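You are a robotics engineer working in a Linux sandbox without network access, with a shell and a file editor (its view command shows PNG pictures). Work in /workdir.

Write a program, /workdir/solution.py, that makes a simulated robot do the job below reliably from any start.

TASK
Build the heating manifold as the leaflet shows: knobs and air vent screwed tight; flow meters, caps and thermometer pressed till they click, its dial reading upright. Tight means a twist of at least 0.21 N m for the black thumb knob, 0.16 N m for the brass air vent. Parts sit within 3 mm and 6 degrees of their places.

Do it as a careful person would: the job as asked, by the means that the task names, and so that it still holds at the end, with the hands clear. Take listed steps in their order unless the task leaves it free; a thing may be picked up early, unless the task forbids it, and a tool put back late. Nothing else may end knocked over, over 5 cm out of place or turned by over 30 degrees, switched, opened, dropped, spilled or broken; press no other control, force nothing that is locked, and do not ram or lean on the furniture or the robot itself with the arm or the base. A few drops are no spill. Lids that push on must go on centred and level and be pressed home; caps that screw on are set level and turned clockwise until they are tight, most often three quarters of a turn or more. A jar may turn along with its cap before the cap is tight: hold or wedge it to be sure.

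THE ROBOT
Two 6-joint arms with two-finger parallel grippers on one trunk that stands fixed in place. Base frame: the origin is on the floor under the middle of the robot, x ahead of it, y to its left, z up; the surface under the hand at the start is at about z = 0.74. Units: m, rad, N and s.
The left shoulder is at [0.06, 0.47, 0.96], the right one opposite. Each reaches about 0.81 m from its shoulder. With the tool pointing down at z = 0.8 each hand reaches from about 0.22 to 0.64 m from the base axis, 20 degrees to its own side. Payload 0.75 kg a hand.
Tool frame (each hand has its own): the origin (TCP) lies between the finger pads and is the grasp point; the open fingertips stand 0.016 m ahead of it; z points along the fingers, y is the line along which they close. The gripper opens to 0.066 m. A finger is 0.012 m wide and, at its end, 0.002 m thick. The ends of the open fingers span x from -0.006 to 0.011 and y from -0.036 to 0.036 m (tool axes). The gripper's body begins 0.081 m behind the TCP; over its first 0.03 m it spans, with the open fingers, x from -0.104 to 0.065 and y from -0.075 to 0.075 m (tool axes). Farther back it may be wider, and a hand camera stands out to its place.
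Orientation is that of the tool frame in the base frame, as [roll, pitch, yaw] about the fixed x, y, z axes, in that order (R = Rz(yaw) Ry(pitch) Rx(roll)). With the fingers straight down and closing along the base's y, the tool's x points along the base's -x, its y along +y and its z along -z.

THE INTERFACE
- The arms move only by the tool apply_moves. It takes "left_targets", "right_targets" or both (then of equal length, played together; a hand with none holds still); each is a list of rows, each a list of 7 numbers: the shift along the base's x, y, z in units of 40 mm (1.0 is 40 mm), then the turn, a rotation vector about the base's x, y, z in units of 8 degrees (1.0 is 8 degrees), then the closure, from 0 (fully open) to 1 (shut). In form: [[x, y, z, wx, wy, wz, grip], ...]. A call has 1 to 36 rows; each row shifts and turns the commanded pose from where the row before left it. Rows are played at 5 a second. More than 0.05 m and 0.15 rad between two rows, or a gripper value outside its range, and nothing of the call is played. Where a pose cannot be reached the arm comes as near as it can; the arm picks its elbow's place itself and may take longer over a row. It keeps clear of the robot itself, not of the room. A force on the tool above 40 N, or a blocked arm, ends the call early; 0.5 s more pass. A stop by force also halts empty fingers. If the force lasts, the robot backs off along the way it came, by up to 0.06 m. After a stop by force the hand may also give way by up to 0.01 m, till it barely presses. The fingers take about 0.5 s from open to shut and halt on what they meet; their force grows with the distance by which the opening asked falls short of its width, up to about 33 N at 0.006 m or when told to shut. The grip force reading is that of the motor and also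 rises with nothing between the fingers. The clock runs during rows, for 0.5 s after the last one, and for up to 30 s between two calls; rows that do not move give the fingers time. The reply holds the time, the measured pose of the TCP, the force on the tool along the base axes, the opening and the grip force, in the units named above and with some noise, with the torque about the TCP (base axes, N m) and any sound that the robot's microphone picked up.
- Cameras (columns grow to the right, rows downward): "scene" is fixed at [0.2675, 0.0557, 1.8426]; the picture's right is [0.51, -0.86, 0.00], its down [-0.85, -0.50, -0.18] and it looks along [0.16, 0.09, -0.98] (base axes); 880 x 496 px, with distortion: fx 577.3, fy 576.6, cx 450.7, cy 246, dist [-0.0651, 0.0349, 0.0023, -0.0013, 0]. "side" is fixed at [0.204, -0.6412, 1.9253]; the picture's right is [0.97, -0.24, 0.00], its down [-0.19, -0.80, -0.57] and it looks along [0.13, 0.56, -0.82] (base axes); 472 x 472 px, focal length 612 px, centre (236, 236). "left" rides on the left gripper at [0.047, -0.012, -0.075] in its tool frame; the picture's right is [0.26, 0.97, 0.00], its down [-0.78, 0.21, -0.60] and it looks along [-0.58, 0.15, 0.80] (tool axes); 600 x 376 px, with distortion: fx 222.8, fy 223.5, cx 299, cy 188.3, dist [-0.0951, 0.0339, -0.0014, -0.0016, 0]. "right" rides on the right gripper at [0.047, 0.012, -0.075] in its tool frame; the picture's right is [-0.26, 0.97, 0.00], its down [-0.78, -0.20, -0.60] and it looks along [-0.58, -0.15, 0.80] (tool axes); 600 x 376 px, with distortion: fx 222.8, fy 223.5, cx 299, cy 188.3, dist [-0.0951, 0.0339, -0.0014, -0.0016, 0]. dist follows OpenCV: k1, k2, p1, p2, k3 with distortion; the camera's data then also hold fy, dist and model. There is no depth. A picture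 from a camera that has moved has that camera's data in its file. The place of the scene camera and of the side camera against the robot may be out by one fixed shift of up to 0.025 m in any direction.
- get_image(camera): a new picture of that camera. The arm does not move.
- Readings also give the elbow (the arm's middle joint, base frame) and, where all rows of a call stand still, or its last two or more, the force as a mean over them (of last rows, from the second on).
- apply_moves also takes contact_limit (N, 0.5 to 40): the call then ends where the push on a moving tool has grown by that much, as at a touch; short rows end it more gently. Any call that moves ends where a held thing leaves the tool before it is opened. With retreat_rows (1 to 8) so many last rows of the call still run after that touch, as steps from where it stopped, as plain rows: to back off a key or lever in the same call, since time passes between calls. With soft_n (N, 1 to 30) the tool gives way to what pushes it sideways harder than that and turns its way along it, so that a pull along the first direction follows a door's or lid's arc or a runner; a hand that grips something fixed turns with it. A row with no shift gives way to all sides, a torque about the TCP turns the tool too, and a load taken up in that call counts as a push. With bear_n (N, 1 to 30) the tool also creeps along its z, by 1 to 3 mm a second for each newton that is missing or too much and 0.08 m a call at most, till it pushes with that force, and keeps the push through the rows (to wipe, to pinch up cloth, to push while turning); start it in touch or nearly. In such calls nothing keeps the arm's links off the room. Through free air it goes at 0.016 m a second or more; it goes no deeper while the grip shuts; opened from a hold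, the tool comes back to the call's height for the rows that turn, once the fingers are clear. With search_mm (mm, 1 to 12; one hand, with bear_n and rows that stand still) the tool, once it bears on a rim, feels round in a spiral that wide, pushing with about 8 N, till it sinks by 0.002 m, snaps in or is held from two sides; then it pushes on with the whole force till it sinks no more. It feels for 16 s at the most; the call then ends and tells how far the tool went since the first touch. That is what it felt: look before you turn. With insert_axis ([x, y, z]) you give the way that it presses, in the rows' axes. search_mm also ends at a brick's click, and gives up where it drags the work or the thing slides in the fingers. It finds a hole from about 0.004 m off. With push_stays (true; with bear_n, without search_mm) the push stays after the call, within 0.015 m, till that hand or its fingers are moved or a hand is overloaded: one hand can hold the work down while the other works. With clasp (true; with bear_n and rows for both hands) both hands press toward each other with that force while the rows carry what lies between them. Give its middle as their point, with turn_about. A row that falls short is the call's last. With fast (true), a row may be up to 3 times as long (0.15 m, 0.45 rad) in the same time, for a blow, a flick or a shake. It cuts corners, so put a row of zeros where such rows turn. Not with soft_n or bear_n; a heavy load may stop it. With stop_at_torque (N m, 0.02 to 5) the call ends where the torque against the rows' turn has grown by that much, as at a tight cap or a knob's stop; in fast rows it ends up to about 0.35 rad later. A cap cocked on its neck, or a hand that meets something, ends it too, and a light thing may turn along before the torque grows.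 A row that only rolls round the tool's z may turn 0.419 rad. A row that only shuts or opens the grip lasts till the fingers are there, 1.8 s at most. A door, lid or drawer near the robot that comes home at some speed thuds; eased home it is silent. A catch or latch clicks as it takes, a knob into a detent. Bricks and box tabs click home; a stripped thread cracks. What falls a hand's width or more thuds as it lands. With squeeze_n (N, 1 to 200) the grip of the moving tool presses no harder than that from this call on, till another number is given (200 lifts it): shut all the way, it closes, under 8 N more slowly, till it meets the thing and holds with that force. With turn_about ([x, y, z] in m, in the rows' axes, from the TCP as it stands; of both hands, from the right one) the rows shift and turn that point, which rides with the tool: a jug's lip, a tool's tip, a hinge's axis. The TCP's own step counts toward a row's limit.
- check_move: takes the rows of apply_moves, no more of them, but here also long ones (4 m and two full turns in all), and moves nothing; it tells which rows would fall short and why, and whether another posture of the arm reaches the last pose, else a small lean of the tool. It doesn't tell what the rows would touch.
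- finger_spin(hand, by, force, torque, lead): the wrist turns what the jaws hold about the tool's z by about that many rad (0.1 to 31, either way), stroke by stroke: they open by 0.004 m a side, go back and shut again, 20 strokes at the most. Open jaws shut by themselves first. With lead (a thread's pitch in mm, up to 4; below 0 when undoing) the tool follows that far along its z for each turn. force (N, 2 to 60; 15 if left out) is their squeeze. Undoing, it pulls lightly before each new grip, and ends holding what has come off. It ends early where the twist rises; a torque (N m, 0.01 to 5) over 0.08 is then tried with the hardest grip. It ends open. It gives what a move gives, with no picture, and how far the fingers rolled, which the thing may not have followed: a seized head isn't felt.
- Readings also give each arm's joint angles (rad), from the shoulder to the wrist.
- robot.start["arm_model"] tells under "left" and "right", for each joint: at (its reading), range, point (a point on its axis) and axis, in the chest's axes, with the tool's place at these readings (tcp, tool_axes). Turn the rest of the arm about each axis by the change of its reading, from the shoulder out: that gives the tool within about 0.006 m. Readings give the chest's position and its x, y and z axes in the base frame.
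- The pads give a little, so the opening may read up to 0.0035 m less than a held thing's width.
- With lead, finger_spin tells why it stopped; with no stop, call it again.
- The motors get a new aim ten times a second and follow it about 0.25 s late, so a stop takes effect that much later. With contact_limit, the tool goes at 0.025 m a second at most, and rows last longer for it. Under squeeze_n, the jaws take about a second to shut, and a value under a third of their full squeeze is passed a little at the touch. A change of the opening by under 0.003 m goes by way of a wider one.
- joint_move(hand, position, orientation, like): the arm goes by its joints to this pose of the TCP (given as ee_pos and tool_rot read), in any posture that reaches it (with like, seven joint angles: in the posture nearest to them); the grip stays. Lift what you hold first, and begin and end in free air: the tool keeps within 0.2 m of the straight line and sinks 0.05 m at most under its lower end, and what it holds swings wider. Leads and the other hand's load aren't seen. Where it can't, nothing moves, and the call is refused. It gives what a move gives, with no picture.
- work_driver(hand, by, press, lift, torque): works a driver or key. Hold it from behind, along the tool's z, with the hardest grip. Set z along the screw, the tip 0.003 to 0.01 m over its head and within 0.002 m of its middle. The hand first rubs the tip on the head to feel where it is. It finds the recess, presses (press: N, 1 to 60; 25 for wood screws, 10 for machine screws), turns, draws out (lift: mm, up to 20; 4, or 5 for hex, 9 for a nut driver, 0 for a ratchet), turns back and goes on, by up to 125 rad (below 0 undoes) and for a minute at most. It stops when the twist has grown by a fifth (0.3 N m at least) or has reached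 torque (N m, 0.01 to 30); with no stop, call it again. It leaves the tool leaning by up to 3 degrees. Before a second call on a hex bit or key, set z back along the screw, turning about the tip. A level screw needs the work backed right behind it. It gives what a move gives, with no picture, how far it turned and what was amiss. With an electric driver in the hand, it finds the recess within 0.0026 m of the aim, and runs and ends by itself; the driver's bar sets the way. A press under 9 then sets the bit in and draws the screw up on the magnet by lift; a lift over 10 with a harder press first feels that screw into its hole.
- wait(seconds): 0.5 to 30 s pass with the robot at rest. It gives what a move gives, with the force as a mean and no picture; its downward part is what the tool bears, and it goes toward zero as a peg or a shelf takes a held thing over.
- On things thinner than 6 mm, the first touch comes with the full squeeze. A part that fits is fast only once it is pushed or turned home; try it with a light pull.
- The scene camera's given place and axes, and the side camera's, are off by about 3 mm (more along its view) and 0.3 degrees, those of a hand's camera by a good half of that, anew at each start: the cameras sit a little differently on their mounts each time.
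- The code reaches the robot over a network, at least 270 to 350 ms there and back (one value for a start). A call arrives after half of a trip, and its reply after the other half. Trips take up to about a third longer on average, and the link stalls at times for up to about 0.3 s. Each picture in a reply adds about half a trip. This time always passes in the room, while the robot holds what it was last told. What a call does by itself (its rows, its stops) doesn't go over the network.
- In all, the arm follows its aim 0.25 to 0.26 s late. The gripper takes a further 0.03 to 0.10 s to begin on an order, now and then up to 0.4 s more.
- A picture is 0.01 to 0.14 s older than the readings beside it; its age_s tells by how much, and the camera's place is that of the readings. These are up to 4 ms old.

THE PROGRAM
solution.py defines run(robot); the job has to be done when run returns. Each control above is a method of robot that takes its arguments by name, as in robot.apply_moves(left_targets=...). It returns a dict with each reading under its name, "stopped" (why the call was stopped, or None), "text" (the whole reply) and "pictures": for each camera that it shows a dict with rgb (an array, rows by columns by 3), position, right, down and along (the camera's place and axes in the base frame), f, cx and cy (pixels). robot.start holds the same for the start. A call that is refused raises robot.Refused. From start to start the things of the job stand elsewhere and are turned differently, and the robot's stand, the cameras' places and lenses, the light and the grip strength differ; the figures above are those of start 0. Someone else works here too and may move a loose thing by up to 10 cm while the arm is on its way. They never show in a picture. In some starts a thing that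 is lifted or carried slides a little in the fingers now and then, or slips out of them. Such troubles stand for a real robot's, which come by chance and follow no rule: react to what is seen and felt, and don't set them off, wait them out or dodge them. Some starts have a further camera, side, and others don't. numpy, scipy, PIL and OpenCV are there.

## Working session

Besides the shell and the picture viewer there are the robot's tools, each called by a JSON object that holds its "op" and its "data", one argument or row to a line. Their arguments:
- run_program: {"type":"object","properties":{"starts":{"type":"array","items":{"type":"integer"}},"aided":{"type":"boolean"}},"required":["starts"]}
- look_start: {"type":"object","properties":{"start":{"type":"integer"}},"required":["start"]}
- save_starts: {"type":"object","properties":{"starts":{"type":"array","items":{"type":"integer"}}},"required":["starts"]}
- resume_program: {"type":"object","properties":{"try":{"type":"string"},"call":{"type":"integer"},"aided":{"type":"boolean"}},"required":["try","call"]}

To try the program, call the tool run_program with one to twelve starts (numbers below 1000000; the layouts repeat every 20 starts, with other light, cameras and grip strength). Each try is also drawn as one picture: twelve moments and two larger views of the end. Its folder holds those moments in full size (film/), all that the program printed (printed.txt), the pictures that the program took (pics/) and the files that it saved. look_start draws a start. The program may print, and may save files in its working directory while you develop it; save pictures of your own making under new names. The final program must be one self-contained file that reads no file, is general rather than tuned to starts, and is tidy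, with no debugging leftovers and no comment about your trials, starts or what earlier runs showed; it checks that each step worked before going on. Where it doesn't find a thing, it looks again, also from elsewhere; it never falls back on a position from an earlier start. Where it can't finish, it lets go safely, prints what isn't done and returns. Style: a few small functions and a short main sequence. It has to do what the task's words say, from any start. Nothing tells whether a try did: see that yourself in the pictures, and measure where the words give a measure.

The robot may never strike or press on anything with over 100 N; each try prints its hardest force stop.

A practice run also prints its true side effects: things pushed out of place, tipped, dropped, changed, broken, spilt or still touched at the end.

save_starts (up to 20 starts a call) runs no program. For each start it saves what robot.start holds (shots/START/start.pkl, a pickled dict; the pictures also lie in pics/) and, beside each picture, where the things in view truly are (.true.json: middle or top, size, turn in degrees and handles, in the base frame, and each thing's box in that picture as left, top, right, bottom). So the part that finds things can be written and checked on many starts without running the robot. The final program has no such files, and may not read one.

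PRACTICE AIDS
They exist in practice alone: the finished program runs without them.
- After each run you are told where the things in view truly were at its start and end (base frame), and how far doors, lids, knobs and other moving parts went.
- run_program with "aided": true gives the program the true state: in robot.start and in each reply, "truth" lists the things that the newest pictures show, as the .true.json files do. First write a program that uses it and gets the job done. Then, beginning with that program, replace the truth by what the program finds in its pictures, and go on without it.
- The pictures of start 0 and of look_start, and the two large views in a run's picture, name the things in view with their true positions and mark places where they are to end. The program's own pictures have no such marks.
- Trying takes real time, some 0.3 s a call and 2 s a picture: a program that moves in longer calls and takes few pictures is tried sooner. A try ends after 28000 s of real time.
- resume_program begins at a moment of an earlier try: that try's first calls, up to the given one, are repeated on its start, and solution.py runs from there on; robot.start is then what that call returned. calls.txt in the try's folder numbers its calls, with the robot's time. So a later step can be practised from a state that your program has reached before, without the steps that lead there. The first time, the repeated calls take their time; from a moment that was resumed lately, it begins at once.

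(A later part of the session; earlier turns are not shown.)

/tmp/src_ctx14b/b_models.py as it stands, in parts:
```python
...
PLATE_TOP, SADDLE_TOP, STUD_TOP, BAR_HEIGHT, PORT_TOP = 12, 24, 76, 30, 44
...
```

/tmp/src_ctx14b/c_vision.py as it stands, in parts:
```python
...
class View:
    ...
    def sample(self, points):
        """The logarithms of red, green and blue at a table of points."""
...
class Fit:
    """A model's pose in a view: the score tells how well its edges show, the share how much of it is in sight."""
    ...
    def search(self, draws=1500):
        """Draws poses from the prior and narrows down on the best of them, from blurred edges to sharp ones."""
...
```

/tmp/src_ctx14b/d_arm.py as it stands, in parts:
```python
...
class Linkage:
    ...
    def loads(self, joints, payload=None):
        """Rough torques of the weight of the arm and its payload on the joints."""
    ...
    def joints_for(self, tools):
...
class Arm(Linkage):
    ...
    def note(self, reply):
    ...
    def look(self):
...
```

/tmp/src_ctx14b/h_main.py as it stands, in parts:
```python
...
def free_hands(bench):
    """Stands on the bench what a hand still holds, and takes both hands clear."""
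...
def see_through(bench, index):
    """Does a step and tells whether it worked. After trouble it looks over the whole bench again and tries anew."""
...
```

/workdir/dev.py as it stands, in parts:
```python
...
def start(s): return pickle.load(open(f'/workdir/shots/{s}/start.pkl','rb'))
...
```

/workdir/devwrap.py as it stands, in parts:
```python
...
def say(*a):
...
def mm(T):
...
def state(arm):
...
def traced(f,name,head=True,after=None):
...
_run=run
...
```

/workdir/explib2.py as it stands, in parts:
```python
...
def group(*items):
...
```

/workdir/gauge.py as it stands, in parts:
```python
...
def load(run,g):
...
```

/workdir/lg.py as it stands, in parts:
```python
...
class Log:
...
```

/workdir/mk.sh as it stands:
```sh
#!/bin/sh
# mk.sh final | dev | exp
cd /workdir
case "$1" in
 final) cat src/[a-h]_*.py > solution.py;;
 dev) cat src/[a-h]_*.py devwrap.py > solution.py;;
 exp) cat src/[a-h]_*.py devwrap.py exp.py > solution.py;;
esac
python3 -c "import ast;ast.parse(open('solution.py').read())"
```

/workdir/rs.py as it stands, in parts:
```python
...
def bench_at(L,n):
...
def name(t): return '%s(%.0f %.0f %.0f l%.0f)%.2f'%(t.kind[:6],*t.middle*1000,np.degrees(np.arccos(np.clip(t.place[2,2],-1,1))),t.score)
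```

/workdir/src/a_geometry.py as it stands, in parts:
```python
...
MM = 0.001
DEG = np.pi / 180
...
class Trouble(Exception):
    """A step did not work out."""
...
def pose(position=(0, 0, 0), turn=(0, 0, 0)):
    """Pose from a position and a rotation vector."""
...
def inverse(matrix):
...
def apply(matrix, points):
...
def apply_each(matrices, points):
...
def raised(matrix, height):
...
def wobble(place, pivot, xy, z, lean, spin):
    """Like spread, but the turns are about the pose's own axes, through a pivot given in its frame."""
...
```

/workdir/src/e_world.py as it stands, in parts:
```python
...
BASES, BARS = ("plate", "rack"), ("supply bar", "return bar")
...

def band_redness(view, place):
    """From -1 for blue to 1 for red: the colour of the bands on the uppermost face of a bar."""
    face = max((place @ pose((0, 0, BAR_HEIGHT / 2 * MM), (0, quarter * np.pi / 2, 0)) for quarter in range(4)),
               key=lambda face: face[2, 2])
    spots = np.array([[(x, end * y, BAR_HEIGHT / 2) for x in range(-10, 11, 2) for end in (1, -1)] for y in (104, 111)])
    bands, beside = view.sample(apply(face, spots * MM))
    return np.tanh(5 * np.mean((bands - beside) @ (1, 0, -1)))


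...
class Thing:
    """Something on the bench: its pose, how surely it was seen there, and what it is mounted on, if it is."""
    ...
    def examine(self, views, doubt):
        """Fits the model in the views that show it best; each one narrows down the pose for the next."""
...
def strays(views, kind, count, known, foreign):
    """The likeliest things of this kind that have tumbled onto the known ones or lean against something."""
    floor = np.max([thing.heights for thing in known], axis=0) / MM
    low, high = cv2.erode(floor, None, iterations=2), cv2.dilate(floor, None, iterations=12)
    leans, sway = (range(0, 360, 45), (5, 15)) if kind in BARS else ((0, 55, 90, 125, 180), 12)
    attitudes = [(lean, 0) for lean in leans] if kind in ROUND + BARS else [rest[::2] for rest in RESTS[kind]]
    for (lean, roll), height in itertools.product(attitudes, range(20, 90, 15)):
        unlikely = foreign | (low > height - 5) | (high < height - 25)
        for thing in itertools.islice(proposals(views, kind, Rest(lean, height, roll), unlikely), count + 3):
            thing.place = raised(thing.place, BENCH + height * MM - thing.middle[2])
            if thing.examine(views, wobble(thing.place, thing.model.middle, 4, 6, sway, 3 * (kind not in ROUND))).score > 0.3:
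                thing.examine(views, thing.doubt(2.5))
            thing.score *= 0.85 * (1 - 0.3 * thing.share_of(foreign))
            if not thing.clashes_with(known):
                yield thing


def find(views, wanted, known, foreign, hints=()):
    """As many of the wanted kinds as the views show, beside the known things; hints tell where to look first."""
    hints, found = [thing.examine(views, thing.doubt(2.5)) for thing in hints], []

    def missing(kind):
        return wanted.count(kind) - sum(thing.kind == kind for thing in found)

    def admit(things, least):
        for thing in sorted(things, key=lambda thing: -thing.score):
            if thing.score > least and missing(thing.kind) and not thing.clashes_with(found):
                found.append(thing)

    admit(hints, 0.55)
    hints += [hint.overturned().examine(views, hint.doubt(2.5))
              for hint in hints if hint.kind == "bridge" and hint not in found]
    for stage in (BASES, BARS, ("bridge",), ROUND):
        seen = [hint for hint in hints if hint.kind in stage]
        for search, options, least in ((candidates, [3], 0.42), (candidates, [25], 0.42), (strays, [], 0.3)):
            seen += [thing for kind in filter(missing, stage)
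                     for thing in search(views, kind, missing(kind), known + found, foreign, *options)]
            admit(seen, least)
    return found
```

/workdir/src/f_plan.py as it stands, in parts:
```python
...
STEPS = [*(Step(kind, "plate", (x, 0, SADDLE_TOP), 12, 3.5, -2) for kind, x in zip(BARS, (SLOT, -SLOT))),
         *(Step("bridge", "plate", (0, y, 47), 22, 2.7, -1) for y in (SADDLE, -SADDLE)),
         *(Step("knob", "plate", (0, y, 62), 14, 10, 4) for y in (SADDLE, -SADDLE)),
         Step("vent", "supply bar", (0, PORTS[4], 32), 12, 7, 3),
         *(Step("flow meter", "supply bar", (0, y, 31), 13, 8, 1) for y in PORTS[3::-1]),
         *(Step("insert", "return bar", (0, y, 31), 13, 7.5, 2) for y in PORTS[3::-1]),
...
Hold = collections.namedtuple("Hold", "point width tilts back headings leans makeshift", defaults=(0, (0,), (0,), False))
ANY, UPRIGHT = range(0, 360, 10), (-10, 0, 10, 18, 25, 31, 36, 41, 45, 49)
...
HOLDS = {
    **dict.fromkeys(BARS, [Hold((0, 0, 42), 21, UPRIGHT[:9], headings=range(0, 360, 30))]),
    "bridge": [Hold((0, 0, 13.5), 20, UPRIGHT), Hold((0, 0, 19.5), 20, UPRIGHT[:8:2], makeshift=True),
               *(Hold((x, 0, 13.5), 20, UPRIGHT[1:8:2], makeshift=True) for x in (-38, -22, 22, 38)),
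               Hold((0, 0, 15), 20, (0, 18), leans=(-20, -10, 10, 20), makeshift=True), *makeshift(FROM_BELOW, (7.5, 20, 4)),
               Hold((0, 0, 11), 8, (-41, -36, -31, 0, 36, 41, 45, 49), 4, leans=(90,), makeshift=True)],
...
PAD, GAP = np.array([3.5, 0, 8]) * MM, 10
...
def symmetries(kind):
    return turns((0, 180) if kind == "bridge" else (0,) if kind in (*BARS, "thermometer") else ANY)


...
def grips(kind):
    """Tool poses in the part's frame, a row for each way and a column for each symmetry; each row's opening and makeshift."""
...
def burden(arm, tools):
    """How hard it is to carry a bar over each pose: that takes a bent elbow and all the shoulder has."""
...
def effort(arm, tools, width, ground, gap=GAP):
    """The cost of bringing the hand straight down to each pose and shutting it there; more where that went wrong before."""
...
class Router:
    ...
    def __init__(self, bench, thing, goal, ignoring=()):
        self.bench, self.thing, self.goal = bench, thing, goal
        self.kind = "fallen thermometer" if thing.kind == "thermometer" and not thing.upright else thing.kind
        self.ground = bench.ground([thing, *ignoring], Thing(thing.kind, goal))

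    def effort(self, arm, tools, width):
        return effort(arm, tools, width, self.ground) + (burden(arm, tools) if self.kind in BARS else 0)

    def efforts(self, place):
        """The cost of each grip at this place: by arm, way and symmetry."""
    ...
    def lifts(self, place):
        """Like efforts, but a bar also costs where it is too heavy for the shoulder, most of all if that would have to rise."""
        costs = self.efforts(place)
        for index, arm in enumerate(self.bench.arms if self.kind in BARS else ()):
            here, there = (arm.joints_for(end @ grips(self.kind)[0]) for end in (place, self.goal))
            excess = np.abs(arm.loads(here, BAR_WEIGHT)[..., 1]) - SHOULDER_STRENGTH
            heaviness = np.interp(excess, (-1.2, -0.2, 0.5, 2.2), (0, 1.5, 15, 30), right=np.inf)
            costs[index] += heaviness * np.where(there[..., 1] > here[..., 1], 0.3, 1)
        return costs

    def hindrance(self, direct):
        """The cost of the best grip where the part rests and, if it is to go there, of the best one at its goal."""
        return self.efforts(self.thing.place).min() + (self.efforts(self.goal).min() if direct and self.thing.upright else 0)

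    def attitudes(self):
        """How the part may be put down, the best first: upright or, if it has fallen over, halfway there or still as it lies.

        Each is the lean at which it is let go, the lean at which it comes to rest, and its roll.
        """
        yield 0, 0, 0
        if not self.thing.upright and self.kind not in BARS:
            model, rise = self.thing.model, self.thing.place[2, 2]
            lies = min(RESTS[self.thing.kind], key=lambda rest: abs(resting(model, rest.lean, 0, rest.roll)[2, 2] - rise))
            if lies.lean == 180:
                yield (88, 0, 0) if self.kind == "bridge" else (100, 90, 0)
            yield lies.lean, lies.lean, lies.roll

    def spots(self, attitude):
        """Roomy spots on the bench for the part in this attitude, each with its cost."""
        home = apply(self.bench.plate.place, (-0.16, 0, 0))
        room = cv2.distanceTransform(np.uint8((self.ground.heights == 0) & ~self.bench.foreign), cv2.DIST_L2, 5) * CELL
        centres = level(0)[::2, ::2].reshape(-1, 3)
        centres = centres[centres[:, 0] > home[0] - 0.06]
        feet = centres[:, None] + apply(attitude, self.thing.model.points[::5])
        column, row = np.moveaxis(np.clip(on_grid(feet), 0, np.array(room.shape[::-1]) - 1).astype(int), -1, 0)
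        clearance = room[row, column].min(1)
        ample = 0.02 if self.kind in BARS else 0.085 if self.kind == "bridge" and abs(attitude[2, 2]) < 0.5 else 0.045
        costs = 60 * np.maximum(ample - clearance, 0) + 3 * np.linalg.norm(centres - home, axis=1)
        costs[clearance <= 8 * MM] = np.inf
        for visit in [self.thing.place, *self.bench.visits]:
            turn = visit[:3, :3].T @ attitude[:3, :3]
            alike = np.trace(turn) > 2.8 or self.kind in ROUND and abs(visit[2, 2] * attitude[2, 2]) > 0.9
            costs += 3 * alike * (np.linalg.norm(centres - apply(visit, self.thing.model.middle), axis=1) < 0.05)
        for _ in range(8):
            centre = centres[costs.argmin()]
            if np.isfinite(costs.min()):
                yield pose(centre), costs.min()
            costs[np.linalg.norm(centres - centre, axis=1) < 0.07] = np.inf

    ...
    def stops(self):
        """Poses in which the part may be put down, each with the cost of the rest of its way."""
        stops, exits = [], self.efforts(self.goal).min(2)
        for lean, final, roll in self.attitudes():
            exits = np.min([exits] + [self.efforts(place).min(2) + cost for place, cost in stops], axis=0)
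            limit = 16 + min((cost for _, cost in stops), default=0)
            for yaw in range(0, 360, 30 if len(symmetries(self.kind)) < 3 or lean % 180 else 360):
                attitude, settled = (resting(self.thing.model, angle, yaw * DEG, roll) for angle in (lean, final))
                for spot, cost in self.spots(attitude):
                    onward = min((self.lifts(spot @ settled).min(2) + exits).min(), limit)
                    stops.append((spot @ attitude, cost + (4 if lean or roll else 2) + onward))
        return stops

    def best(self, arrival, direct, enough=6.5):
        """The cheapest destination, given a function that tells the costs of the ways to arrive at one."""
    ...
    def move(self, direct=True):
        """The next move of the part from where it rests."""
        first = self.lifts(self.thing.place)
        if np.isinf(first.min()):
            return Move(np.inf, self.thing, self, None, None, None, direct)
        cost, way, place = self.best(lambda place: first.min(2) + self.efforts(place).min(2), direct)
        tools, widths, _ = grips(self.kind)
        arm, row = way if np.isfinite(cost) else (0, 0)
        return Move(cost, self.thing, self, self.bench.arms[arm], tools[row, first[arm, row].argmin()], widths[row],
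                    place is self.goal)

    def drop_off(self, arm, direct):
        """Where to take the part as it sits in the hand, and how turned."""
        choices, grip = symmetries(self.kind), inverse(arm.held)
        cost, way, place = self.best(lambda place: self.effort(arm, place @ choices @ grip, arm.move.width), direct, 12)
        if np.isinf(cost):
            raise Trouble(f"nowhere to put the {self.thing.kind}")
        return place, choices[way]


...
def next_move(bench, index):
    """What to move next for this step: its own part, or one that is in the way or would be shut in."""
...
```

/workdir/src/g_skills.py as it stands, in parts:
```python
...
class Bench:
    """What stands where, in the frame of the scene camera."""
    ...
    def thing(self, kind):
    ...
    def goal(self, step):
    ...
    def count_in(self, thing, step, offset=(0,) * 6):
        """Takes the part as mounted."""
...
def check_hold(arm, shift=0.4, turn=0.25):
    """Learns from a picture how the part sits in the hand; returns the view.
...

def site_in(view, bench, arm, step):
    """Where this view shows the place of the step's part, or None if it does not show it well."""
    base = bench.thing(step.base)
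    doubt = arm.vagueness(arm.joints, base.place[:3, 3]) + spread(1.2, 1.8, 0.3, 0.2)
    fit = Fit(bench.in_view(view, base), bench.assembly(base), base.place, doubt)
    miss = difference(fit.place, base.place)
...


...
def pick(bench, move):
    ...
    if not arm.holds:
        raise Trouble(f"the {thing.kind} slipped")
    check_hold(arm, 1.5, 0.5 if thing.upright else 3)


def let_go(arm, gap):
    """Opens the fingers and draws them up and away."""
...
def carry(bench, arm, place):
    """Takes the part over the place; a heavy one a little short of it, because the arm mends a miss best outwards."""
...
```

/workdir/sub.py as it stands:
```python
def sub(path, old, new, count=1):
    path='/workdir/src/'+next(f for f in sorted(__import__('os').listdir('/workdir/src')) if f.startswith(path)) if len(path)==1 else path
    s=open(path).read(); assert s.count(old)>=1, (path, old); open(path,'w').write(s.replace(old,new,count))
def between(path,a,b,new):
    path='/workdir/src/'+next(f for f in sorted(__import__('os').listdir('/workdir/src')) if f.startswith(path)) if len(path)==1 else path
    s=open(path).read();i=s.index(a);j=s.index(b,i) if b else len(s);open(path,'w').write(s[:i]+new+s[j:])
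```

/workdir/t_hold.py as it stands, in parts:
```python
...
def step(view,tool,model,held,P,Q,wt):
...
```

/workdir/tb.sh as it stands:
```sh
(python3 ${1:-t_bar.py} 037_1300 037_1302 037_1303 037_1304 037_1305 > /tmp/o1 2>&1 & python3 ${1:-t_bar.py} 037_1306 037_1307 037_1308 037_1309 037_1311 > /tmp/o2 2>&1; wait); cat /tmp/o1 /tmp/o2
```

```bash
cd /workdir; kill -- -$(cat /tmp/bash_jobs.1000/69d6352182b6/pid) 2>/dev/null; cat /tmp/o2 | tail -1 | cut -c1-200; cp -r src keep/src_037b; python3 - <<'E'
exec(open('sub.py').read())
sub('e','''def band_redness(view, place):
    """From -1 for blue to 1 for red: the colour of the bands on the uppermost face of a bar."""
    face = max((place @ pose((0, 0, BAR_HEIGHT / 2 * MM), (0, quarter * np.pi / 2, 0)) for quarter in range(4)),
               key=lambda face: face[2, 2])
    spots = np.array([[(x, end * y, BAR_HEIGHT / 2) for x in range(-10, 11, 2) for end in (1, -1)] for y in (104, 111)])
    bands, beside = view.sample(apply(face, spots * MM))
''','''def quarter_rolls(place):
    """A bar's pose, and the three others in which its body fills the same room."""
    axis = np.array([0, 0, BAR_HEIGHT / 2 * MM])
    return [place @ pose(axis, (0, quarter * np.pi / 2, 0)) @ pose(-axis) for quarter in range(4)]


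def band_redness(view, place):
    """From -1 for blue to 1 for red: the colour of the bands on the uppermost face of a bar."""
    spots = np.array([[(x, end * y, BAR_HEIGHT) for x in range(-10, 11, 2) for end in (1, -1)] for y in (104, 111)])
    bands, beside = view.sample(apply(max(quarter_rolls(place), key=lambda rolled: rolled[2, 2]), spots * MM))
''')
sub('e','(range(0, 360, 45), (5, 15))','(range(-135, 46, 45), (5, 15))')
sub('e','''def find(views''','''def likeliest_attitude(views, bar):
    """A bar looks much the same on each of its faces and end for end; this is the way that the views show best."""
    twins = [Thing(bar.kind, rolled @ pose(turn=(0, 0, yaw))) for rolled in quarter_rolls(bar.place) for yaw in (0, np.pi)]
    return max((twin.examine(views, wobble(twin.place, twin.model.middle, 2, 2, (1, 5), 1)) for twin in twins),
               key=lambda twin: twin.score * (1 if twin.upright else 0.97))


def find(views''')
sub('e','''                found.append(thing)
''','''                found.append(likeliest_attitude(views, thing) if thing.kind in BARS and thing.score < 0.55 else thing)
''')
# planning
sub('f','''headings=range(0, 360, 30))]),
''','''headings=range(0, 360, 30))]),
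    "rolled bar": [Hold((0, 0, 42), 21, range(-90, 91, 10), 3.5, range(0, 360, 12)),
                   Hold((-28, 0, 15), 18, range(0, 181, 10), 2, leans=range(0, 360, 12), makeshift=True)],
''')
sub('f','''(0,) if kind in (*BARS, "thermometer") else ANY''','''(0,) if kind in (*BARS, "rolled bar", "thermometer") else ANY''')
sub('f','''        self.bench, self.thing, self.goal = bench, thing, goal
        self.kind = "fallen thermometer" if thing.kind == "thermometer" and not thing.upright else thing.kind
''','''        self.bench, self.thing, self.goal, self.heavy = bench, thing, goal, thing.kind in BARS
        self.kind = "fallen thermometer" if thing.kind == "thermometer" and not thing.upright else thing.kind
        self.kind = "rolled bar" if self.heavy and thing.place[2, 2] < np.cos(30 * DEG) else self.kind
''')
sub('f','(burden(arm, tools) if self.kind in BARS else 0)','(burden(arm, tools) if self.heavy else 0)')
sub('f','self.bench.arms if self.kind in BARS else ()','self.bench.arms if self.heavy else ()')
sub('f','''    def hindrance(self''','''    def hangs_steady(self, place, tools):
        """Whether the part keeps this pose in each of these grips; a bar swings till the pads hold it from on top."""
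        return ((apply_each(tools, PAD)[:, 0] - self.thing.model.middle) @ place[2, :3] > 0) | (not self.heavy)

    def arrivals(self, place):
        """The cost of putting the part here, by arm and way; a rolled bar may swing from one way into another."""
        costs = self.efforts(place).min(2)
        if self.kind == "rolled bar":
            steady = self.hangs_steady(place, grips(self.kind)[0][:, 0])
            costs = np.where(steady, costs[:, steady].min(1, keepdims=True), np.inf)
        return costs

    def hindrance(self''')
sub('f','''        if not self.thing.upright and self.kind not in BARS:
''','''        if self.kind == "rolled bar":
            yield 90, 90, 0
        elif not self.thing.upright and not self.heavy:
''')
sub('f','ample = 0.02 if self.kind in BARS else','ample = 0.02 if self.heavy else')
sub('f','stops, exits = [], self.efforts(self.goal).min(2)','stops, exits = [], self.arrivals(self.goal)')
sub('f','[self.efforts(place).min(2) + cost for place','[self.arrivals(place) + cost for place')
sub('f','first.min(2) + self.efforts(place).min(2), direct','first.min(2) + self.arrivals(place), direct')
sub('f','''        choices, grip = symmetries(self.kind), inverse(arm.held)
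        cost, way, place = self.best(lambda place: self.effort(arm, place @ choices @ grip, arm.move.width), direct, 12)
''','''        choices = symmetries(self.kind)
        tools = choices @ inverse(arm.held)

        def arrival(place):
            return np.where(self.hangs_steady(place, tools), self.effort(arm, place @ tools, arm.move.width), np.inf)
        cost, way, place = self.best(arrival, direct, 12)
''')
sub('g','''def site_in(''','''def check_swing(arm):
    """Learns from a picture how far a bar that did not stand upright has swung between the pads."""
    view, tool, model = arm.look(), arm.tool, arm.move.thing.model
    swung = [tool @ pose(PAD, (0, angle * DEG, 0)) @ pose(-PAD) @ arm.held for angle in range(-140, 141, 10)]
    fits = [Fit(view, model, place, wobble(place, model.middle, 3, 3, (3, 6), 3)) for place in swung
            if apply(place - tool @ arm.held, (0, 0, BAR_HEIGHT / 2 * MM))[2] < MM]
    arm.held = inverse(tool) @ max(fits, key=lambda fit: fit.score).place


def site_in(''')
sub('g','''    check_hold(arm, 1.5, 0.5 if''','''    if arm.payload and not thing.upright:
        check_swing(arm)
    check_hold(arm, 1.5, 0.5 if''')
E
grep -n "middle" src/a_geometry.py; cat replay.py | head -12; head -8 lg.py
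```

```text
037_1309 20/20 166s off [-12. -11.] sup true(506 100 795 t35) -> (495 91 795 l35)0.48 roll35 | ret true(432 103 798 t14) -> (421 95 798 l14)0.49 roll14
165:        self.middle = (self.corners.min(0) + self.corners.max(0)) / 2
exec(open('/workdir/core.py').read())
import glob,json,time,os,resource
from PIL import Image
def pic_files(folder): return [f for f in sorted(glob.glob(folder+'/pics/*.png'),key=lambda f:int(os.path.basename(f).split('_')[0])) if not os.path.basename(f).startswith('000_')]
def read_pic(f):
    p=json.load(open(f[:-4]+'.json'));p['rgb']=np.array(Image.open(f).convert('RGB'));return p
class Replay:
    def __init__(s,folder):
        n=folder.rstrip('/').split('start')[-1];s.files=iter(pic_files(folder))
        s.start=pickle.load(open(f'/workdir/shots/{n}/start.pkl','rb')) if os.path.exists(f'/workdir/shots/{n}/start.pkl') else None
    def get_image(s,camera):
        f=next(s.files);assert camera in f,(camera,f);return {'pictures':{camera:read_pic(f)}}
# python3 lg.py RUN fit-numbers...  -> v/a.png
import os;os.environ['OPENBLAS_NUM_THREADS']='1'
exec(open('/workdir/replay.py').read())
from mont import mont
import sys
class Log:
    def __init__(s,folder):
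        s.folder=glob.glob('/workdir/runs/'+folder.replace('_','*start'))[0] if not folder.startswith('runs') else folder;s.__dict__.update(pickle.load(open(s.folder+'/log.pkl','rb')))
```

```bash
cd /workdir; cat > t_bar2.py <<'E'
# dry run of the recovery of dropped bars (v/bar*.pkl)
exec(open('rs.py').read())
def tilt(T): return np.degrees(np.arccos(np.clip(-T[2,2],-1,1)))
for run in A:
  if not os.path.exists('v/bar%s.pkl'%run[-4:]): continue
  L=Log(run)
  for i,k in enumerate(BARS):
    t0=time.process_time();b=bench_at(L,10**6);F=[Thing(k_,p) for k_,p,_ in pickle.load(open('v/bar%s.pkl'%run[-4:],'rb'))]
    b.loose=[f for f in F if f.kind!=BARS[1-i]]
    if i: t=Thing(BARS[0],np.eye(4));b.loose.append(t);b.count_in(t,STEPS[0])
    t=b.loose and next((f for f in b.loose if f.kind==k),None)
    if not t: continue
    out=['%s roll%.0f'%(name(t)[:-4],np.degrees(np.arctan2(-t.place[2,0],t.place[2,2])))]
    try:
        for _ in range(5):
            m=next_move(b,i);a=m.arm;a.move,a.held=m,inverse(m.grip);tool=m.thing.place@m.grip
            if m.thing is t:
                a.held=inverse(tool)@min((tool@pose(PAD,(0,x*DEG,0))@pose(-PAD)@a.held for x in range(-180,180,2)),key=lambda p:apply(p,(0,0,.015))[2])
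            place,turn=m.router.drop_off(a,m.direct);m.thing.place=place@turn;b.visits.append(place)
            out.append('%s[%s w%d t%.0f load%.1f c%.0f]->%s'%('' if m.thing is t else '~',a.name[0],m.width,tilt(tool),abs(a.loads(a.joints_for(tool),6)[1]),m.cost,'GOAL t%.0f'%tilt(place@inverse(a.held)) if place is m.router.goal else name(m.thing)[6:-4]))
            if place is m.router.goal: break
    except Trouble as e: out.append('TROUBLE '+str(e))
    print(run[-4:],*out,'%.0fs'%(time.process_time()-t0),flush=True)
E
timeout 560 sh tb.sh t_bar2.py
```

```text
1300 supply(434 90 776 l23) roll-22 [l w21 t53 load12.4 c4]->GOAL t53 1s
1300 return(377 55 762 l0) roll0 [l w21 t10 load13.8 c0]->GOAL t10 0s
1302 return(433 60 823 l87) roll87 [l w21 t17 load13.7 c1]->(324 64 762 l0) [l w21 t10 load13.3 c1]->GOAL t10 11s
1303 supply(637 55 762 l0) roll-0 TROUBLE no way to take the supply bar 1s
1303 return(485 61 794 l63) roll63 [l w21 t43 load14.0 c2]->(324 64 762 l0) [l w21 t18 load12.4 c0]->GOAL t18 12s
1304 return(317 84 765 l128) roll-128 [l w21 t41 load10.6 c3]->GOAL t32 0s
1305 supply(520 47 785 l71) roll-71 [l w21 t28 load15.3 c10]->(324 504 762 l0) [l w21 t18 load7.7 c5]->GOAL t18 15s
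1305 return(336 66 770 l172) roll177 [l w18 t6 load12.8 c7]->(324 504 763 l90) [l w21 t0 load7.5 c0]->GOAL t8 15s
1306 supply(516 63 786 l64) roll-64 [l w21 t27 load15.4 c8]->(284 64 762 l0) [l w21 t25 load11.7 c1]->GOAL t25 14s
1306 return(452 41 784 l87) roll-87 TROUBLE no way to take the return bar 1s
1307 supply(524 66 797 l9) roll9 [l w21 t39 load14.8 c19]->GOAL t39 3s
1307 return(342 24 762 l0) roll0 [l w21 t18 load13.5 c1]->GOAL t18 1s
1308 supply(504 41 797 l15) roll15 [l w21 t31 load15.0 c21]->GOAL t31 3s
1308 return(410 40 796 l1) roll-1 [l w21 t18 load13.8 c1]->GOAL t18 1s
1309 supply(495 91 795 l35) roll35 [l w21 t37 load13.8 c2]->GOAL t42 1s
1309 return(421 95 798 l14) roll14 [l w21 t18 load13.2 c1]->GOAL t17 0s
```

```bash
cd /workdir; cp exp.py exp_037.py; cat > exp.py <<'E'

import re
N=int(re.search(r'start(\d+)',os.getcwd()).group(1));_insert=insert
check_swing=traced(check_swing,'check_swing',True,lambda arm:mm(arm.tool@arm.held)+state(arm))
def dropper(frac):
    def ins(bench,arm,step,turn):
        global insert
        insert=_insert
        def rows_(steps,**o):
            k=int(round(frac*(len(steps)-1)));say('DROP at row',k+1,'of',len(steps))
            rows=[[*map(float,s[:3]/0.04),*map(float,s[3:]/(8*DEG)),1.0 if j<k else .5] for j,s in enumerate(steps)][:k+2]
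            arm.note(arm.robot.apply_moves(**{arm.name+'_targets':rows+[[0]*6+[.5]]*3}));arm.gap=33
        arm.play_rows=rows_
        try: carry(bench,arm,raised(bench.goal(step)@turn,(step.mouth+40)*MM))
        finally: del arm.play_rows
        let_go(arm,33);raise Trouble('dropped')
    return ins
def drops(robot):
    global insert
    bench=Bench(robot)
    for i,frac in enumerate((.55+.45*(N%10)/9,.5+.5*((N*3)%10)/9)):
        insert=dropper(frac)
        if not see_through(bench,i): print('FAILED',i);return
    free_hands(bench);print('both in')
def MAIN(robot): return drops(robot) if N>=1000 else _run(robot)
E
sh mk.sh exp
```

```text
(no output)
```

{"op": "run_program", "data": {
  "starts": [1300,1302,1304,1305,1306,1307,1308,1309],
  "aided": true
}}

```text
start 1300: the program ran to its end; ended at 820 s after 279 calls; force stops 0; side effects: none; picture: runs/038_start1300/film.png
truly, at the start (base frame, m): red-banded supply bar middle [0.374, 0.113, 0.762], turned -92.0 degrees; blue-banded return bar middle [0.29, 0.049, 0.762], turned -86.0 degrees; clamp bridge middle [0.331, -0.21, 0.747], turned 17.0 degrees; clamp bridge middle [0.5, -0.119, 0.747], turned 98.0 degrees; brass valve insert middle [0.367, 0.492, 0.754], turned -83.0 degrees; brass valve insert middle [0.518, 0.265, 0.754], turned -8.0 degrees; brass valve insert middle [0.428, 0.056, 0.754], turned -10.0 degrees; brass valve insert middle [0.468, 0.516, 0.754], turned -95.0 degrees; black thumb knob middle [0.644, -0.203, 0.749], turned 107.0 degrees; black thumb knob middle [0.64, -0.092, 0.749], turned -36.0 degrees; flow meter middle [0.255, 0.349, 0.769], turned 24.0 degrees; blue valve cap middle [0.515, -0.217, 0.757], turned -168.0 degrees; flow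 meter middle [0.271, 0.276, 0.769], turned 14.0 degrees; blue valve cap middle [0.639, 0.044, 0.757], turned -170.0 degrees; flow meter middle [0.286, 0.43, 0.769], turned -91.0 degrees; blue valve cap middle [0.41, -0.175, 0.757], turned -148.0 degrees
truly, at the end (base frame, m): red-banded supply bar middle [0.555, 0.1, 0.786], turned -90.0 degrees; blue-banded return bar middle [0.481, 0.099, 0.786], turned -90.0 degrees; clamp bridge middle [0.331, -0.21, 0.747], turned 17.0 degrees; clamp bridge middle [0.5, -0.119, 0.747], turned 98.0 degrees; brass valve insert middle [0.367, 0.492, 0.754], turned -83.0 degrees; brass valve insert middle [0.518, 0.265, 0.754], turned -8.0 degrees; brass valve insert middle [0.428, 0.056, 0.754], turned -10.0 degrees; brass valve insert middle [0.468, 0.516, 0.754], turned -95.0 degrees; black thumb knob middle [0.644, -0.203, 0.749], turned 107.0 degrees; black thumb knob middle [0.64, -0.092, 0.749], turned -36.0 degrees; flow meter middle [0.255, 0.349, 0.769], turned 24.0 degrees; blue valve cap middle [0.515, -0.217, 0.757], turned -168.0 degrees; flow meter middle [0.271, 0.276, 0.769], turned 14.0 degrees; blue valve cap middle [0.661, 0.415, 0.757], turned 170.0 degrees; flow meter middle [0.286, 0.43, 0.769], turned -91.0 degrees; blue valve cap middle [0.41, -0.175, 0.757], turned -148.0 degrees
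Step 1, supply bar: dropped
Step 1, supply bar: no supply bar in sight
Step 1, supply bar: no supply bar in sight
Step 2, return bar: dropped
both in
calls 279 clock 820 real 1349 cpu 301 rss 263

start 1302: the program ran to its end; ended at 656 s after 193 calls; force stops 0; side effects: none; picture: runs/038_start1302/film.png
truly, at the start (base frame, m): red-banded supply bar middle [0.322, 0.026, 0.762], turned -91.0 degrees; blue-banded return bar middle [0.242, 0.049, 0.762], turned -94.0 degrees; clamp bridge middle [0.249, -0.18, 0.747], turned 10.0 degrees; clamp bridge middle [0.605, -0.311, 0.747], turned -111.0 degrees; brass valve insert middle [0.253, 0.228, 0.754], turned -71.0 degrees; brass valve insert middle [0.208, 0.268, 0.754], turned 51.0 degrees; brass valve insert middle [0.391, -0.019, 0.754], turned -132.0 degrees; brass valve insert middle [0.605, 0.33, 0.754], turned -6.0 degrees; black thumb knob middle [0.422, -0.164, 0.749], turned -26.0 degrees; black thumb knob middle [0.588, -0.142, 0.749], turned 99.0 degrees; flow meter middle [0.437, 0.39, 0.769], turned -171.0 degrees; blue valve cap middle [0.611, 0.008, 0.757], turned 142.0 degrees; flow meter middle [0.351, 0.194, 0.769], turned -91.0 degrees; blue valve cap middle [0.48, -0.261, 0.757], turned -117.0 degrees; flow meter middle [0.408, 0.217, 0.769], turned -159.0 degrees; blue valve cap middle [0.632, 0.159, 0.757], turned 14.0 degrees
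truly, at the end (base frame, m): red-banded supply bar middle [0.438, 0.043, 0.78], turned -94.0 degrees; blue-banded return bar middle [0.242, 0.049, 0.762], turned -94.0 degrees; clamp bridge middle [0.249, -0.18, 0.747], turned 10.0 degrees; clamp bridge middle [0.605, -0.311, 0.747], turned -111.0 degrees; brass valve insert middle [0.253, 0.228, 0.754], turned -71.0 degrees; brass valve insert middle [0.208, 0.268, 0.754], turned 51.0 degrees; brass valve insert middle [0.391, -0.019, 0.754], turned -132.0 degrees; brass valve insert middle [0.605, 0.33, 0.754], turned -6.0 degrees; black thumb knob middle [0.422, -0.164, 0.749], turned -26.0 degrees; black thumb knob middle [0.588, -0.142, 0.749], turned 99.0 degrees; flow meter middle [0.437, 0.39, 0.769], turned -171.0 degrees; blue valve cap middle [0.625, 0.079, 0.757], turned 143.0 degrees; flow meter middle [0.351, 0.194, 0.769], turned -91.0 degrees; blue valve cap middle [0.48, -0.261, 0.757], turned -117.0 degrees; flow meter middle [0.408, 0.217, 0.769], turned -159.0 degrees; blue valve cap middle [0.632, 0.159, 0.757], turned 14.0 degrees
Step 1, supply bar: the cap is not where it was
Step 1, supply bar: dropped
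Step 1, supply bar: no supply bar in sight
Step 1, supply bar: no way to take the supply bar
Step 1, supply bar: no way to take the supply bar
FAILED 0
calls 193 clock 656 real 1306 cpu 343 rss 262

start 1304: the program ran to its end; ended at 536 s after 185 calls; force stops 2, the hardest at 40 N; side effects: none; picture: runs/038_start1304/film.png
truly, at the start (base frame, m): red-banded supply bar middle [0.314, 0.036, 0.762], turned -90.0 degrees; blue-banded return bar middle [0.246, 0.059, 0.762], turned 91.0 degrees; clamp bridge middle [0.367, -0.154, 0.747], turned 66.0 degrees; clamp bridge middle [0.327, -0.27, 0.747], turned -173.0 degrees; brass valve insert middle [0.59, 0.295, 0.754], turned 33.0 degrees; brass valve insert middle [0.451, 0.457, 0.754], turned -77.0 degrees; brass valve insert middle [0.39, 0.063, 0.754], turned -169.0 degrees; brass valve insert middle [0.585, 0.1, 0.754], turned 66.0 degrees; black thumb knob middle [0.422, -0.269, 0.749], turned -29.0 degrees; black thumb knob middle [0.493, -0.192, 0.749], turned 75.0 degrees; flow meter middle [0.469, 0.379, 0.769], turned 153.0 degrees; blue valve cap middle [0.267, -0.266, 0.757], turned 56.0 degrees; flow meter middle [0.424, 0.409, 0.769], turned 80.0 degrees; blue valve cap middle [0.236, -0.143, 0.757], turned -24.0 degrees; flow meter middle [0.613, 0.427, 0.769], turned 150.0 degrees; blue valve cap middle [0.605, 0.049, 0.757], turned 1.0 degrees
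truly, at the end (base frame, m): red-banded supply bar middle [0.47, 0.089, 0.774], turned -37.0 degrees; blue-banded return bar middle [0.246, 0.059, 0.762], turned 91.0 degrees; clamp bridge middle [0.367, -0.154, 0.747], turned 66.0 degrees; clamp bridge middle [0.327, -0.27, 0.747], turned -173.0 degrees; brass valve insert middle [0.59, 0.295, 0.754], turned 33.0 degrees; brass valve insert middle [0.451, 0.457, 0.754], turned -77.0 degrees; brass valve insert middle [0.382, 0.036, 0.75], turned 175.0 degrees; brass valve insert middle [0.592, 0.222, 0.749], turned 145.0 degrees; black thumb knob middle [0.422, -0.269, 0.749], turned -29.0 degrees; black thumb knob middle [0.493, -0.192, 0.749], turned 75.0 degrees; flow meter middle [0.469, 0.379, 0.769], turned 153.0 degrees; blue valve cap middle [0.267, -0.266, 0.757], turned 56.0 degrees; flow meter middle [0.424, 0.409, 0.769], turned 80.0 degrees; blue valve cap middle [0.236, -0.143, 0.757], turned -24.0 degrees; flow meter middle [0.613, 0.427, 0.769], turned 150.0 degrees; blue valve cap middle [0.522, -0.439, 0.758], turned 78.0 degrees
Step 1, supply bar: dropped
Step 1, supply bar: nowhere to put the supply bar
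Step 1, supply bar: stopped in row 3 (left hand): the force on the tool passed its limit at 40 N (the readings are from after the stop); the commanded pose is now the measured one
Step 1, supply bar: the left hand fell short
Step 1, supply bar: the left hand fell short
FAILED 0
calls 185 clock 535 real 1282 cpu 325 rss 262

start 1305: the program ran to its end; ended at 1077 s after 360 calls; force stops 0; side effects: none; picture: runs/038_start1305/film.png
truly, at the start (base frame, m): red-banded supply bar middle [0.335, 0.05, 0.762], turned -90.0 degrees; blue-banded return bar middle [0.257, -0.023, 0.762], turned 96.0 degrees; clamp bridge middle [0.383, -0.002, 0.747], turned -1.0 degrees; clamp bridge middle [0.235, -0.253, 0.747], turned 8.0 degrees; brass valve insert middle [0.42, 0.372, 0.754], turned 102.0 degrees; brass valve insert middle [0.23, 0.221, 0.754], turned -21.0 degrees; brass valve insert middle [0.608, 0.254, 0.754], turned -49.0 degrees; brass valve insert middle [0.432, 0.216, 0.754], turned -96.0 degrees; black thumb knob middle [0.671, -0.175, 0.749], turned -138.0 degrees; black thumb knob middle [0.437, -0.287, 0.749], turned -67.0 degrees; flow meter middle [0.59, 0.404, 0.769], turned 95.0 degrees; blue valve cap middle [0.439, -0.176, 0.757], turned 142.0 degrees; flow meter middle [0.538, 0.404, 0.75], turned 2.0 degrees; blue valve cap middle [0.317, -0.255, 0.757], turned -176.0 degrees; flow meter middle [0.224, 0.35, 0.769], turned -68.0 degrees; blue valve cap middle [0.602, 0.151, 0.757], turned 69.0 degrees
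truly, at the end (base frame, m): red-banded supply bar middle [0.506, 0.049, 0.786], turned -90.0 degrees; blue-banded return bar middle [0.36, 0.037, 0.765], turned -127.0 degrees; clamp bridge middle [0.301, 0.093, 0.747], turned -32.0 degrees; clamp bridge middle [0.235, -0.253, 0.747], turned 8.0 degrees; brass valve insert middle [0.42, 0.372, 0.754], turned 102.0 degrees; brass valve insert middle [0.23, 0.221, 0.754], turned -21.0 degrees; brass valve insert middle [0.608, 0.254, 0.754], turned -49.0 degrees; brass valve insert middle [0.432, 0.216, 0.754], turned -96.0 degrees; black thumb knob middle [0.671, -0.175, 0.749], turned -138.0 degrees; black thumb knob middle [0.437, -0.287, 0.749], turned -67.0 degrees; flow meter middle [0.59, 0.404, 0.769], turned 95.0 degrees; blue valve cap middle [0.439, -0.176, 0.757], turned 142.0 degrees; flow meter middle [0.538, 0.404, 0.75], turned 2.0 degrees; blue valve cap middle [0.317, -0.255, 0.757], turned -176.0 degrees; flow meter middle [0.224, 0.35, 0.769], turned -68.0 degrees; blue valve cap middle [0.602, 0.151, 0.757], turned 69.0 degrees
Step 1, supply bar: dropped
Step 2, return bar: dropped
Step 2, return bar: the return bar is not where it was
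Step 2, return bar: the fingers missed the return bar
Step 2, return bar: the fingers missed the return bar
Step 2, return bar: the fingers missed the return bar
FAILED 1
calls 360 clock 1076 real 1650 cpu 432 rss 272

start 1306: the program ran to its end; ended at 1104 s after 400 calls; force stops 1, the hardest at 40 N; side effects: none; picture: runs/038_start1306/film.png
truly, at the start (base frame, m): red-banded supply bar middle [0.344, 0.049, 0.762], turned -86.0 degrees; blue-banded return bar middle [0.26, 0.065, 0.762], turned -90.0 degrees; clamp bridge middle [0.516, -0.218, 0.747], turned -94.0 degrees; clamp bridge middle [0.335, -0.191, 0.747], turned -97.0 degrees; brass valve insert middle [0.205, 0.057, 0.754], turned -101.0 degrees; brass valve insert middle [0.623, 0.253, 0.754], turned -47.0 degrees; brass valve insert middle [0.309, 0.501, 0.754], turned -20.0 degrees; brass valve insert middle [0.523, 0.213, 0.754], turned 58.0 degrees; black thumb knob middle [0.366, -0.134, 0.749], turned 6.0 degrees; black thumb knob middle [0.357, -0.303, 0.749], turned -147.0 degrees; flow meter middle [0.248, 0.421, 0.769], turned -38.0 degrees; blue valve cap middle [0.598, 0.027, 0.757], turned 145.0 degrees; flow meter middle [0.37, 0.22, 0.769], turned -107.0 degrees; blue valve cap middle [0.308, -0.139, 0.757], turned 33.0 degrees; flow meter middle [0.45, 0.419, 0.769], turned 36.0 degrees; blue valve cap middle [0.595, -0.101, 0.757], turned -137.0 degrees
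truly, at the end (base frame, m): red-banded supply bar middle [0.505, 0.051, 0.786], turned -90.0 degrees; blue-banded return bar middle [0.432, 0.05, 0.786], turned -90.0 degrees; clamp bridge middle [0.516, -0.218, 0.747], turned -94.0 degrees; clamp bridge middle [0.335, -0.191, 0.747], turned -97.0 degrees; brass valve insert middle [0.205, 0.057, 0.754], turned -101.0 degrees; brass valve insert middle [0.623, 0.253, 0.754], turned -47.0 degrees; brass valve insert middle [0.309, 0.501, 0.754], turned -20.0 degrees; brass valve insert middle [0.523, 0.213, 0.754], turned 58.0 degrees; black thumb knob middle [0.366, -0.134, 0.749], turned 6.0 degrees; black thumb knob middle [0.357, -0.303, 0.749], turned -147.0 degrees; flow meter middle [0.248, 0.421, 0.769], turned -38.0 degrees; blue valve cap middle [0.609, 0.11, 0.757], turned 147.0 degrees; flow meter middle [0.37, 0.22, 0.769], turned -107.0 degrees; blue valve cap middle [0.308, -0.139, 0.757], turned 33.0 degrees; flow meter middle [0.45, 0.419, 0.769], turned 36.0 degrees; blue valve cap middle [0.595, -0.101, 0.757], turned -137.0 degrees
Step 1, supply bar: the cap is not where it was
Step 1, supply bar: dropped
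Step 1, supply bar: stopped in row 3 (left hand): the force on the tool passed its limit at 40 N (the readings are from after the stop); the commanded pose is now the measured one
Step 1, supply bar: the fingers missed the supply bar
Step 2, return bar: dropped
both in
calls 400 clock 1103 real 1572 cpu 349 rss 273

start 1307: the program ran to its end; ended at 590 s after 215 calls; force stops 0; side effects: none; picture: runs/038_start1307/film.png
truly, at the start (base frame, m): red-banded supply bar middle [0.345, 0.018, 0.762], turned -82.0 degrees; blue-banded return bar middle [0.241, -0.008, 0.762], turned -86.0 degrees; clamp bridge middle [0.476, -0.214, 0.747], turned -101.0 degrees; clamp bridge middle [0.323, -0.3, 0.747], turned -73.0 degrees; brass valve insert middle [0.271, 0.172, 0.754], turned 29.0 degrees; brass valve insert middle [0.606, 0.409, 0.754], turned 110.0 degrees; brass valve insert middle [0.594, 0.073, 0.754], turned -20.0 degrees; brass valve insert middle [0.536, 0.378, 0.754], turned 16.0 degrees; black thumb knob middle [0.66, -0.233, 0.749], turned 109.0 degrees; black thumb knob middle [0.262, -0.186, 0.749], turned 58.0 degrees; flow meter middle [0.219, 0.218, 0.769], turned 98.0 degrees; blue valve cap middle [0.575, -0.315, 0.757], turned 44.0 degrees; flow meter middle [0.629, 0.263, 0.769], turned -68.0 degrees; blue valve cap middle [0.327, -0.222, 0.757], turned -132.0 degrees; flow meter middle [0.29, 0.422, 0.769], turned -170.0 degrees; blue valve cap middle [0.685, -0.136, 0.757], turned -21.0 degrees
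truly, at the end (base frame, m): red-banded supply bar middle [0.506, 0.05, 0.786], turned -90.0 degrees; blue-banded return bar middle [0.431, 0.051, 0.786], turned -90.0 degrees; clamp bridge middle [0.476, -0.214, 0.747], turned -101.0 degrees; clamp bridge middle [0.323, -0.3, 0.747], turned -73.0 degrees; brass valve insert middle [0.271, 0.172, 0.754], turned 29.0 degrees; brass valve insert middle [0.606, 0.409, 0.754], turned 110.0 degrees; brass valve insert middle [0.594, 0.073, 0.754], turned -20.0 degrees; brass valve insert middle [0.536, 0.378, 0.754], turned 16.0 degrees; black thumb knob middle [0.66, -0.233, 0.749], turned 109.0 degrees; black thumb knob middle [0.262, -0.186, 0.749], turned 58.0 degrees; flow meter middle [0.219, 0.218, 0.769], turned 98.0 degrees; blue valve cap middle [0.575, -0.315, 0.757], turned 44.0 degrees; flow meter middle [0.629, 0.263, 0.769], turned -68.0 degrees; blue valve cap middle [0.327, -0.222, 0.757], turned -132.0 degrees; flow meter middle [0.29, 0.422, 0.769], turned -170.0 degrees; blue valve cap middle [0.685, -0.136, 0.757], turned -21.0 degrees
Step 1, supply bar: dropped
Step 2, return bar: dropped
both in
calls 215 clock 590 real 1111 cpu 258 rss 267

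start 1308: the program ran to its end; ended at 664 s after 215 calls; force stops 0; side effects: none; picture: runs/038_start1308/film.png
truly, at the start (base frame, m): red-banded supply bar middle [0.329, 0.072, 0.762], turned -90.0 degrees; blue-banded return bar middle [0.247, 0.051, 0.762], turned -93.0 degrees; clamp bridge middle [0.223, -0.217, 0.747], turned 175.0 degrees; clamp bridge middle [0.361, -0.24, 0.747], turned -27.0 degrees; brass valve insert middle [0.349, 0.419, 0.754], turned 175.0 degrees; brass valve insert middle [0.403, 0.424, 0.754], turned -29.0 degrees; brass valve insert middle [0.708, 0.256, 0.754], turned -25.0 degrees; brass valve insert middle [0.383, 0.041, 0.754], turned 158.0 degrees; black thumb knob middle [0.542, -0.308, 0.749], turned -164.0 degrees; black thumb knob middle [0.292, -0.174, 0.749], turned -5.0 degrees; flow meter middle [0.308, 0.481, 0.769], turned 169.0 degrees; blue valve cap middle [0.325, -0.12, 0.757], turned -62.0 degrees; flow meter middle [0.307, 0.414, 0.769], turned -156.0 degrees; blue valve cap middle [0.605, 0.024, 0.757], turned -154.0 degrees; flow meter middle [0.589, 0.163, 0.769], turned -44.0 degrees; blue valve cap middle [0.637, -0.161, 0.757], turned -179.0 degrees
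truly, at the end (base frame, m): red-banded supply bar middle [0.529, 0.033, 0.798], turned -89.0 degrees; blue-banded return bar middle [0.247, 0.051, 0.762], turned -93.0 degrees; clamp bridge middle [0.223, -0.217, 0.747], turned 175.0 degrees; clamp bridge middle [0.361, -0.24, 0.747], turned -27.0 degrees; brass valve insert middle [0.349, 0.419, 0.754], turned 175.0 degrees; brass valve insert middle [0.403, 0.424, 0.754], turned -29.0 degrees; brass valve insert middle [0.708, 0.256, 0.754], turned -25.0 degrees; brass valve insert middle [0.383, 0.041, 0.754], turned 158.0 degrees; black thumb knob middle [0.542, -0.308, 0.749], turned -164.0 degrees; black thumb knob middle [0.292, -0.174, 0.749], turned -5.0 degrees; flow meter middle [0.308, 0.481, 0.769], turned 169.0 degrees; blue valve cap middle [0.325, -0.12, 0.757], turned -62.0 degrees; flow meter middle [0.307, 0.414, 0.769], turned -156.0 degrees; blue valve cap middle [0.49, 0.415, 0.757], turned 3.0 degrees; flow meter middle [0.589, 0.163, 0.769], turned -44.0 degrees; blue valve cap middle [0.637, -0.161, 0.757], turned -179.0 degrees
Step 1, supply bar: dropped
Step 1, supply bar: no way to take the supply bar
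Step 1, supply bar: no way to take the supply bar
Step 1, supply bar: no way to take the supply bar
Step 1, supply bar: no way to take the supply bar
FAILED 0
calls 215 clock 664 real 987 cpu 194 rss 258

start 1309: the program ran to its end; ended at 731 s after 240 calls; force stops 0; side effects: none; picture: runs/038_start1309/film.png
truly, at the start (base frame, m): red-banded supply bar middle [0.348, 0.096, 0.762], turned -91.0 degrees; blue-banded return bar middle [0.259, 0.123, 0.762], turned -84.0 degrees; clamp bridge middle [0.515, -0.198, 0.747], turned 1.0 degrees; clamp bridge middle [0.621, -0.225, 0.747], turned 171.0 degrees; brass valve insert middle [0.319, 0.473, 0.754], turned -137.0 degrees; brass valve insert middle [0.579, 0.185, 0.754], turned 174.0 degrees; brass valve insert middle [0.207, 0.379, 0.754], turned 93.0 degrees; brass valve insert middle [0.615, 0.341, 0.754], turned -139.0 degrees; black thumb knob middle [0.358, -0.162, 0.749], turned 127.0 degrees; black thumb knob middle [0.605, -0.015, 0.749], turned 150.0 degrees; flow meter middle [0.374, 0.453, 0.769], turned 35.0 degrees; blue valve cap middle [0.314, -0.259, 0.757], turned 83.0 degrees; flow meter middle [0.595, 0.267, 0.769], turned 149.0 degrees; blue valve cap middle [0.442, -0.122, 0.757], turned -58.0 degrees; flow meter middle [0.212, 0.33, 0.769], turned -154.0 degrees; blue valve cap middle [0.569, -0.121, 0.757], turned 100.0 degrees
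truly, at the end (base frame, m): red-banded supply bar middle [0.506, 0.1, 0.786], turned -90.0 degrees; blue-banded return bar middle [0.432, 0.1, 0.786], turned -90.0 degrees; clamp bridge middle [0.515, -0.198, 0.747], turned 1.0 degrees; clamp bridge middle [0.621, -0.225, 0.747], turned 171.0 degrees; brass valve insert middle [0.319, 0.473, 0.754], turned -137.0 degrees; brass valve insert middle [0.579, 0.185, 0.754], turned 174.0 degrees; brass valve insert middle [0.207, 0.379, 0.754], turned 93.0 degrees; brass valve insert middle [0.615, 0.341, 0.754], turned -139.0 degrees; black thumb knob middle [0.358, -0.162, 0.749], turned 127.0 degrees; black thumb knob middle [0.495, 0.555, 0.749], turned -30.0 degrees; flow meter middle [0.374, 0.453, 0.769], turned 35.0 degrees; blue valve cap middle [0.314, -0.259, 0.757], turned 83.0 degrees; flow meter middle [0.595, 0.267, 0.769], turned 149.0 degrees; blue valve cap middle [0.442, -0.122, 0.757], turned -58.0 degrees; flow meter middle [0.212, 0.33, 0.769], turned -154.0 degrees; blue valve cap middle [0.569, -0.121, 0.757], turned 100.0 degrees
Step 1, supply bar: dropped
Step 1, supply bar: no supply bar in sight
Step 2, return bar: dropped
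both in
calls 240 clock 731 real 1256 cpu 309 rss 268
```

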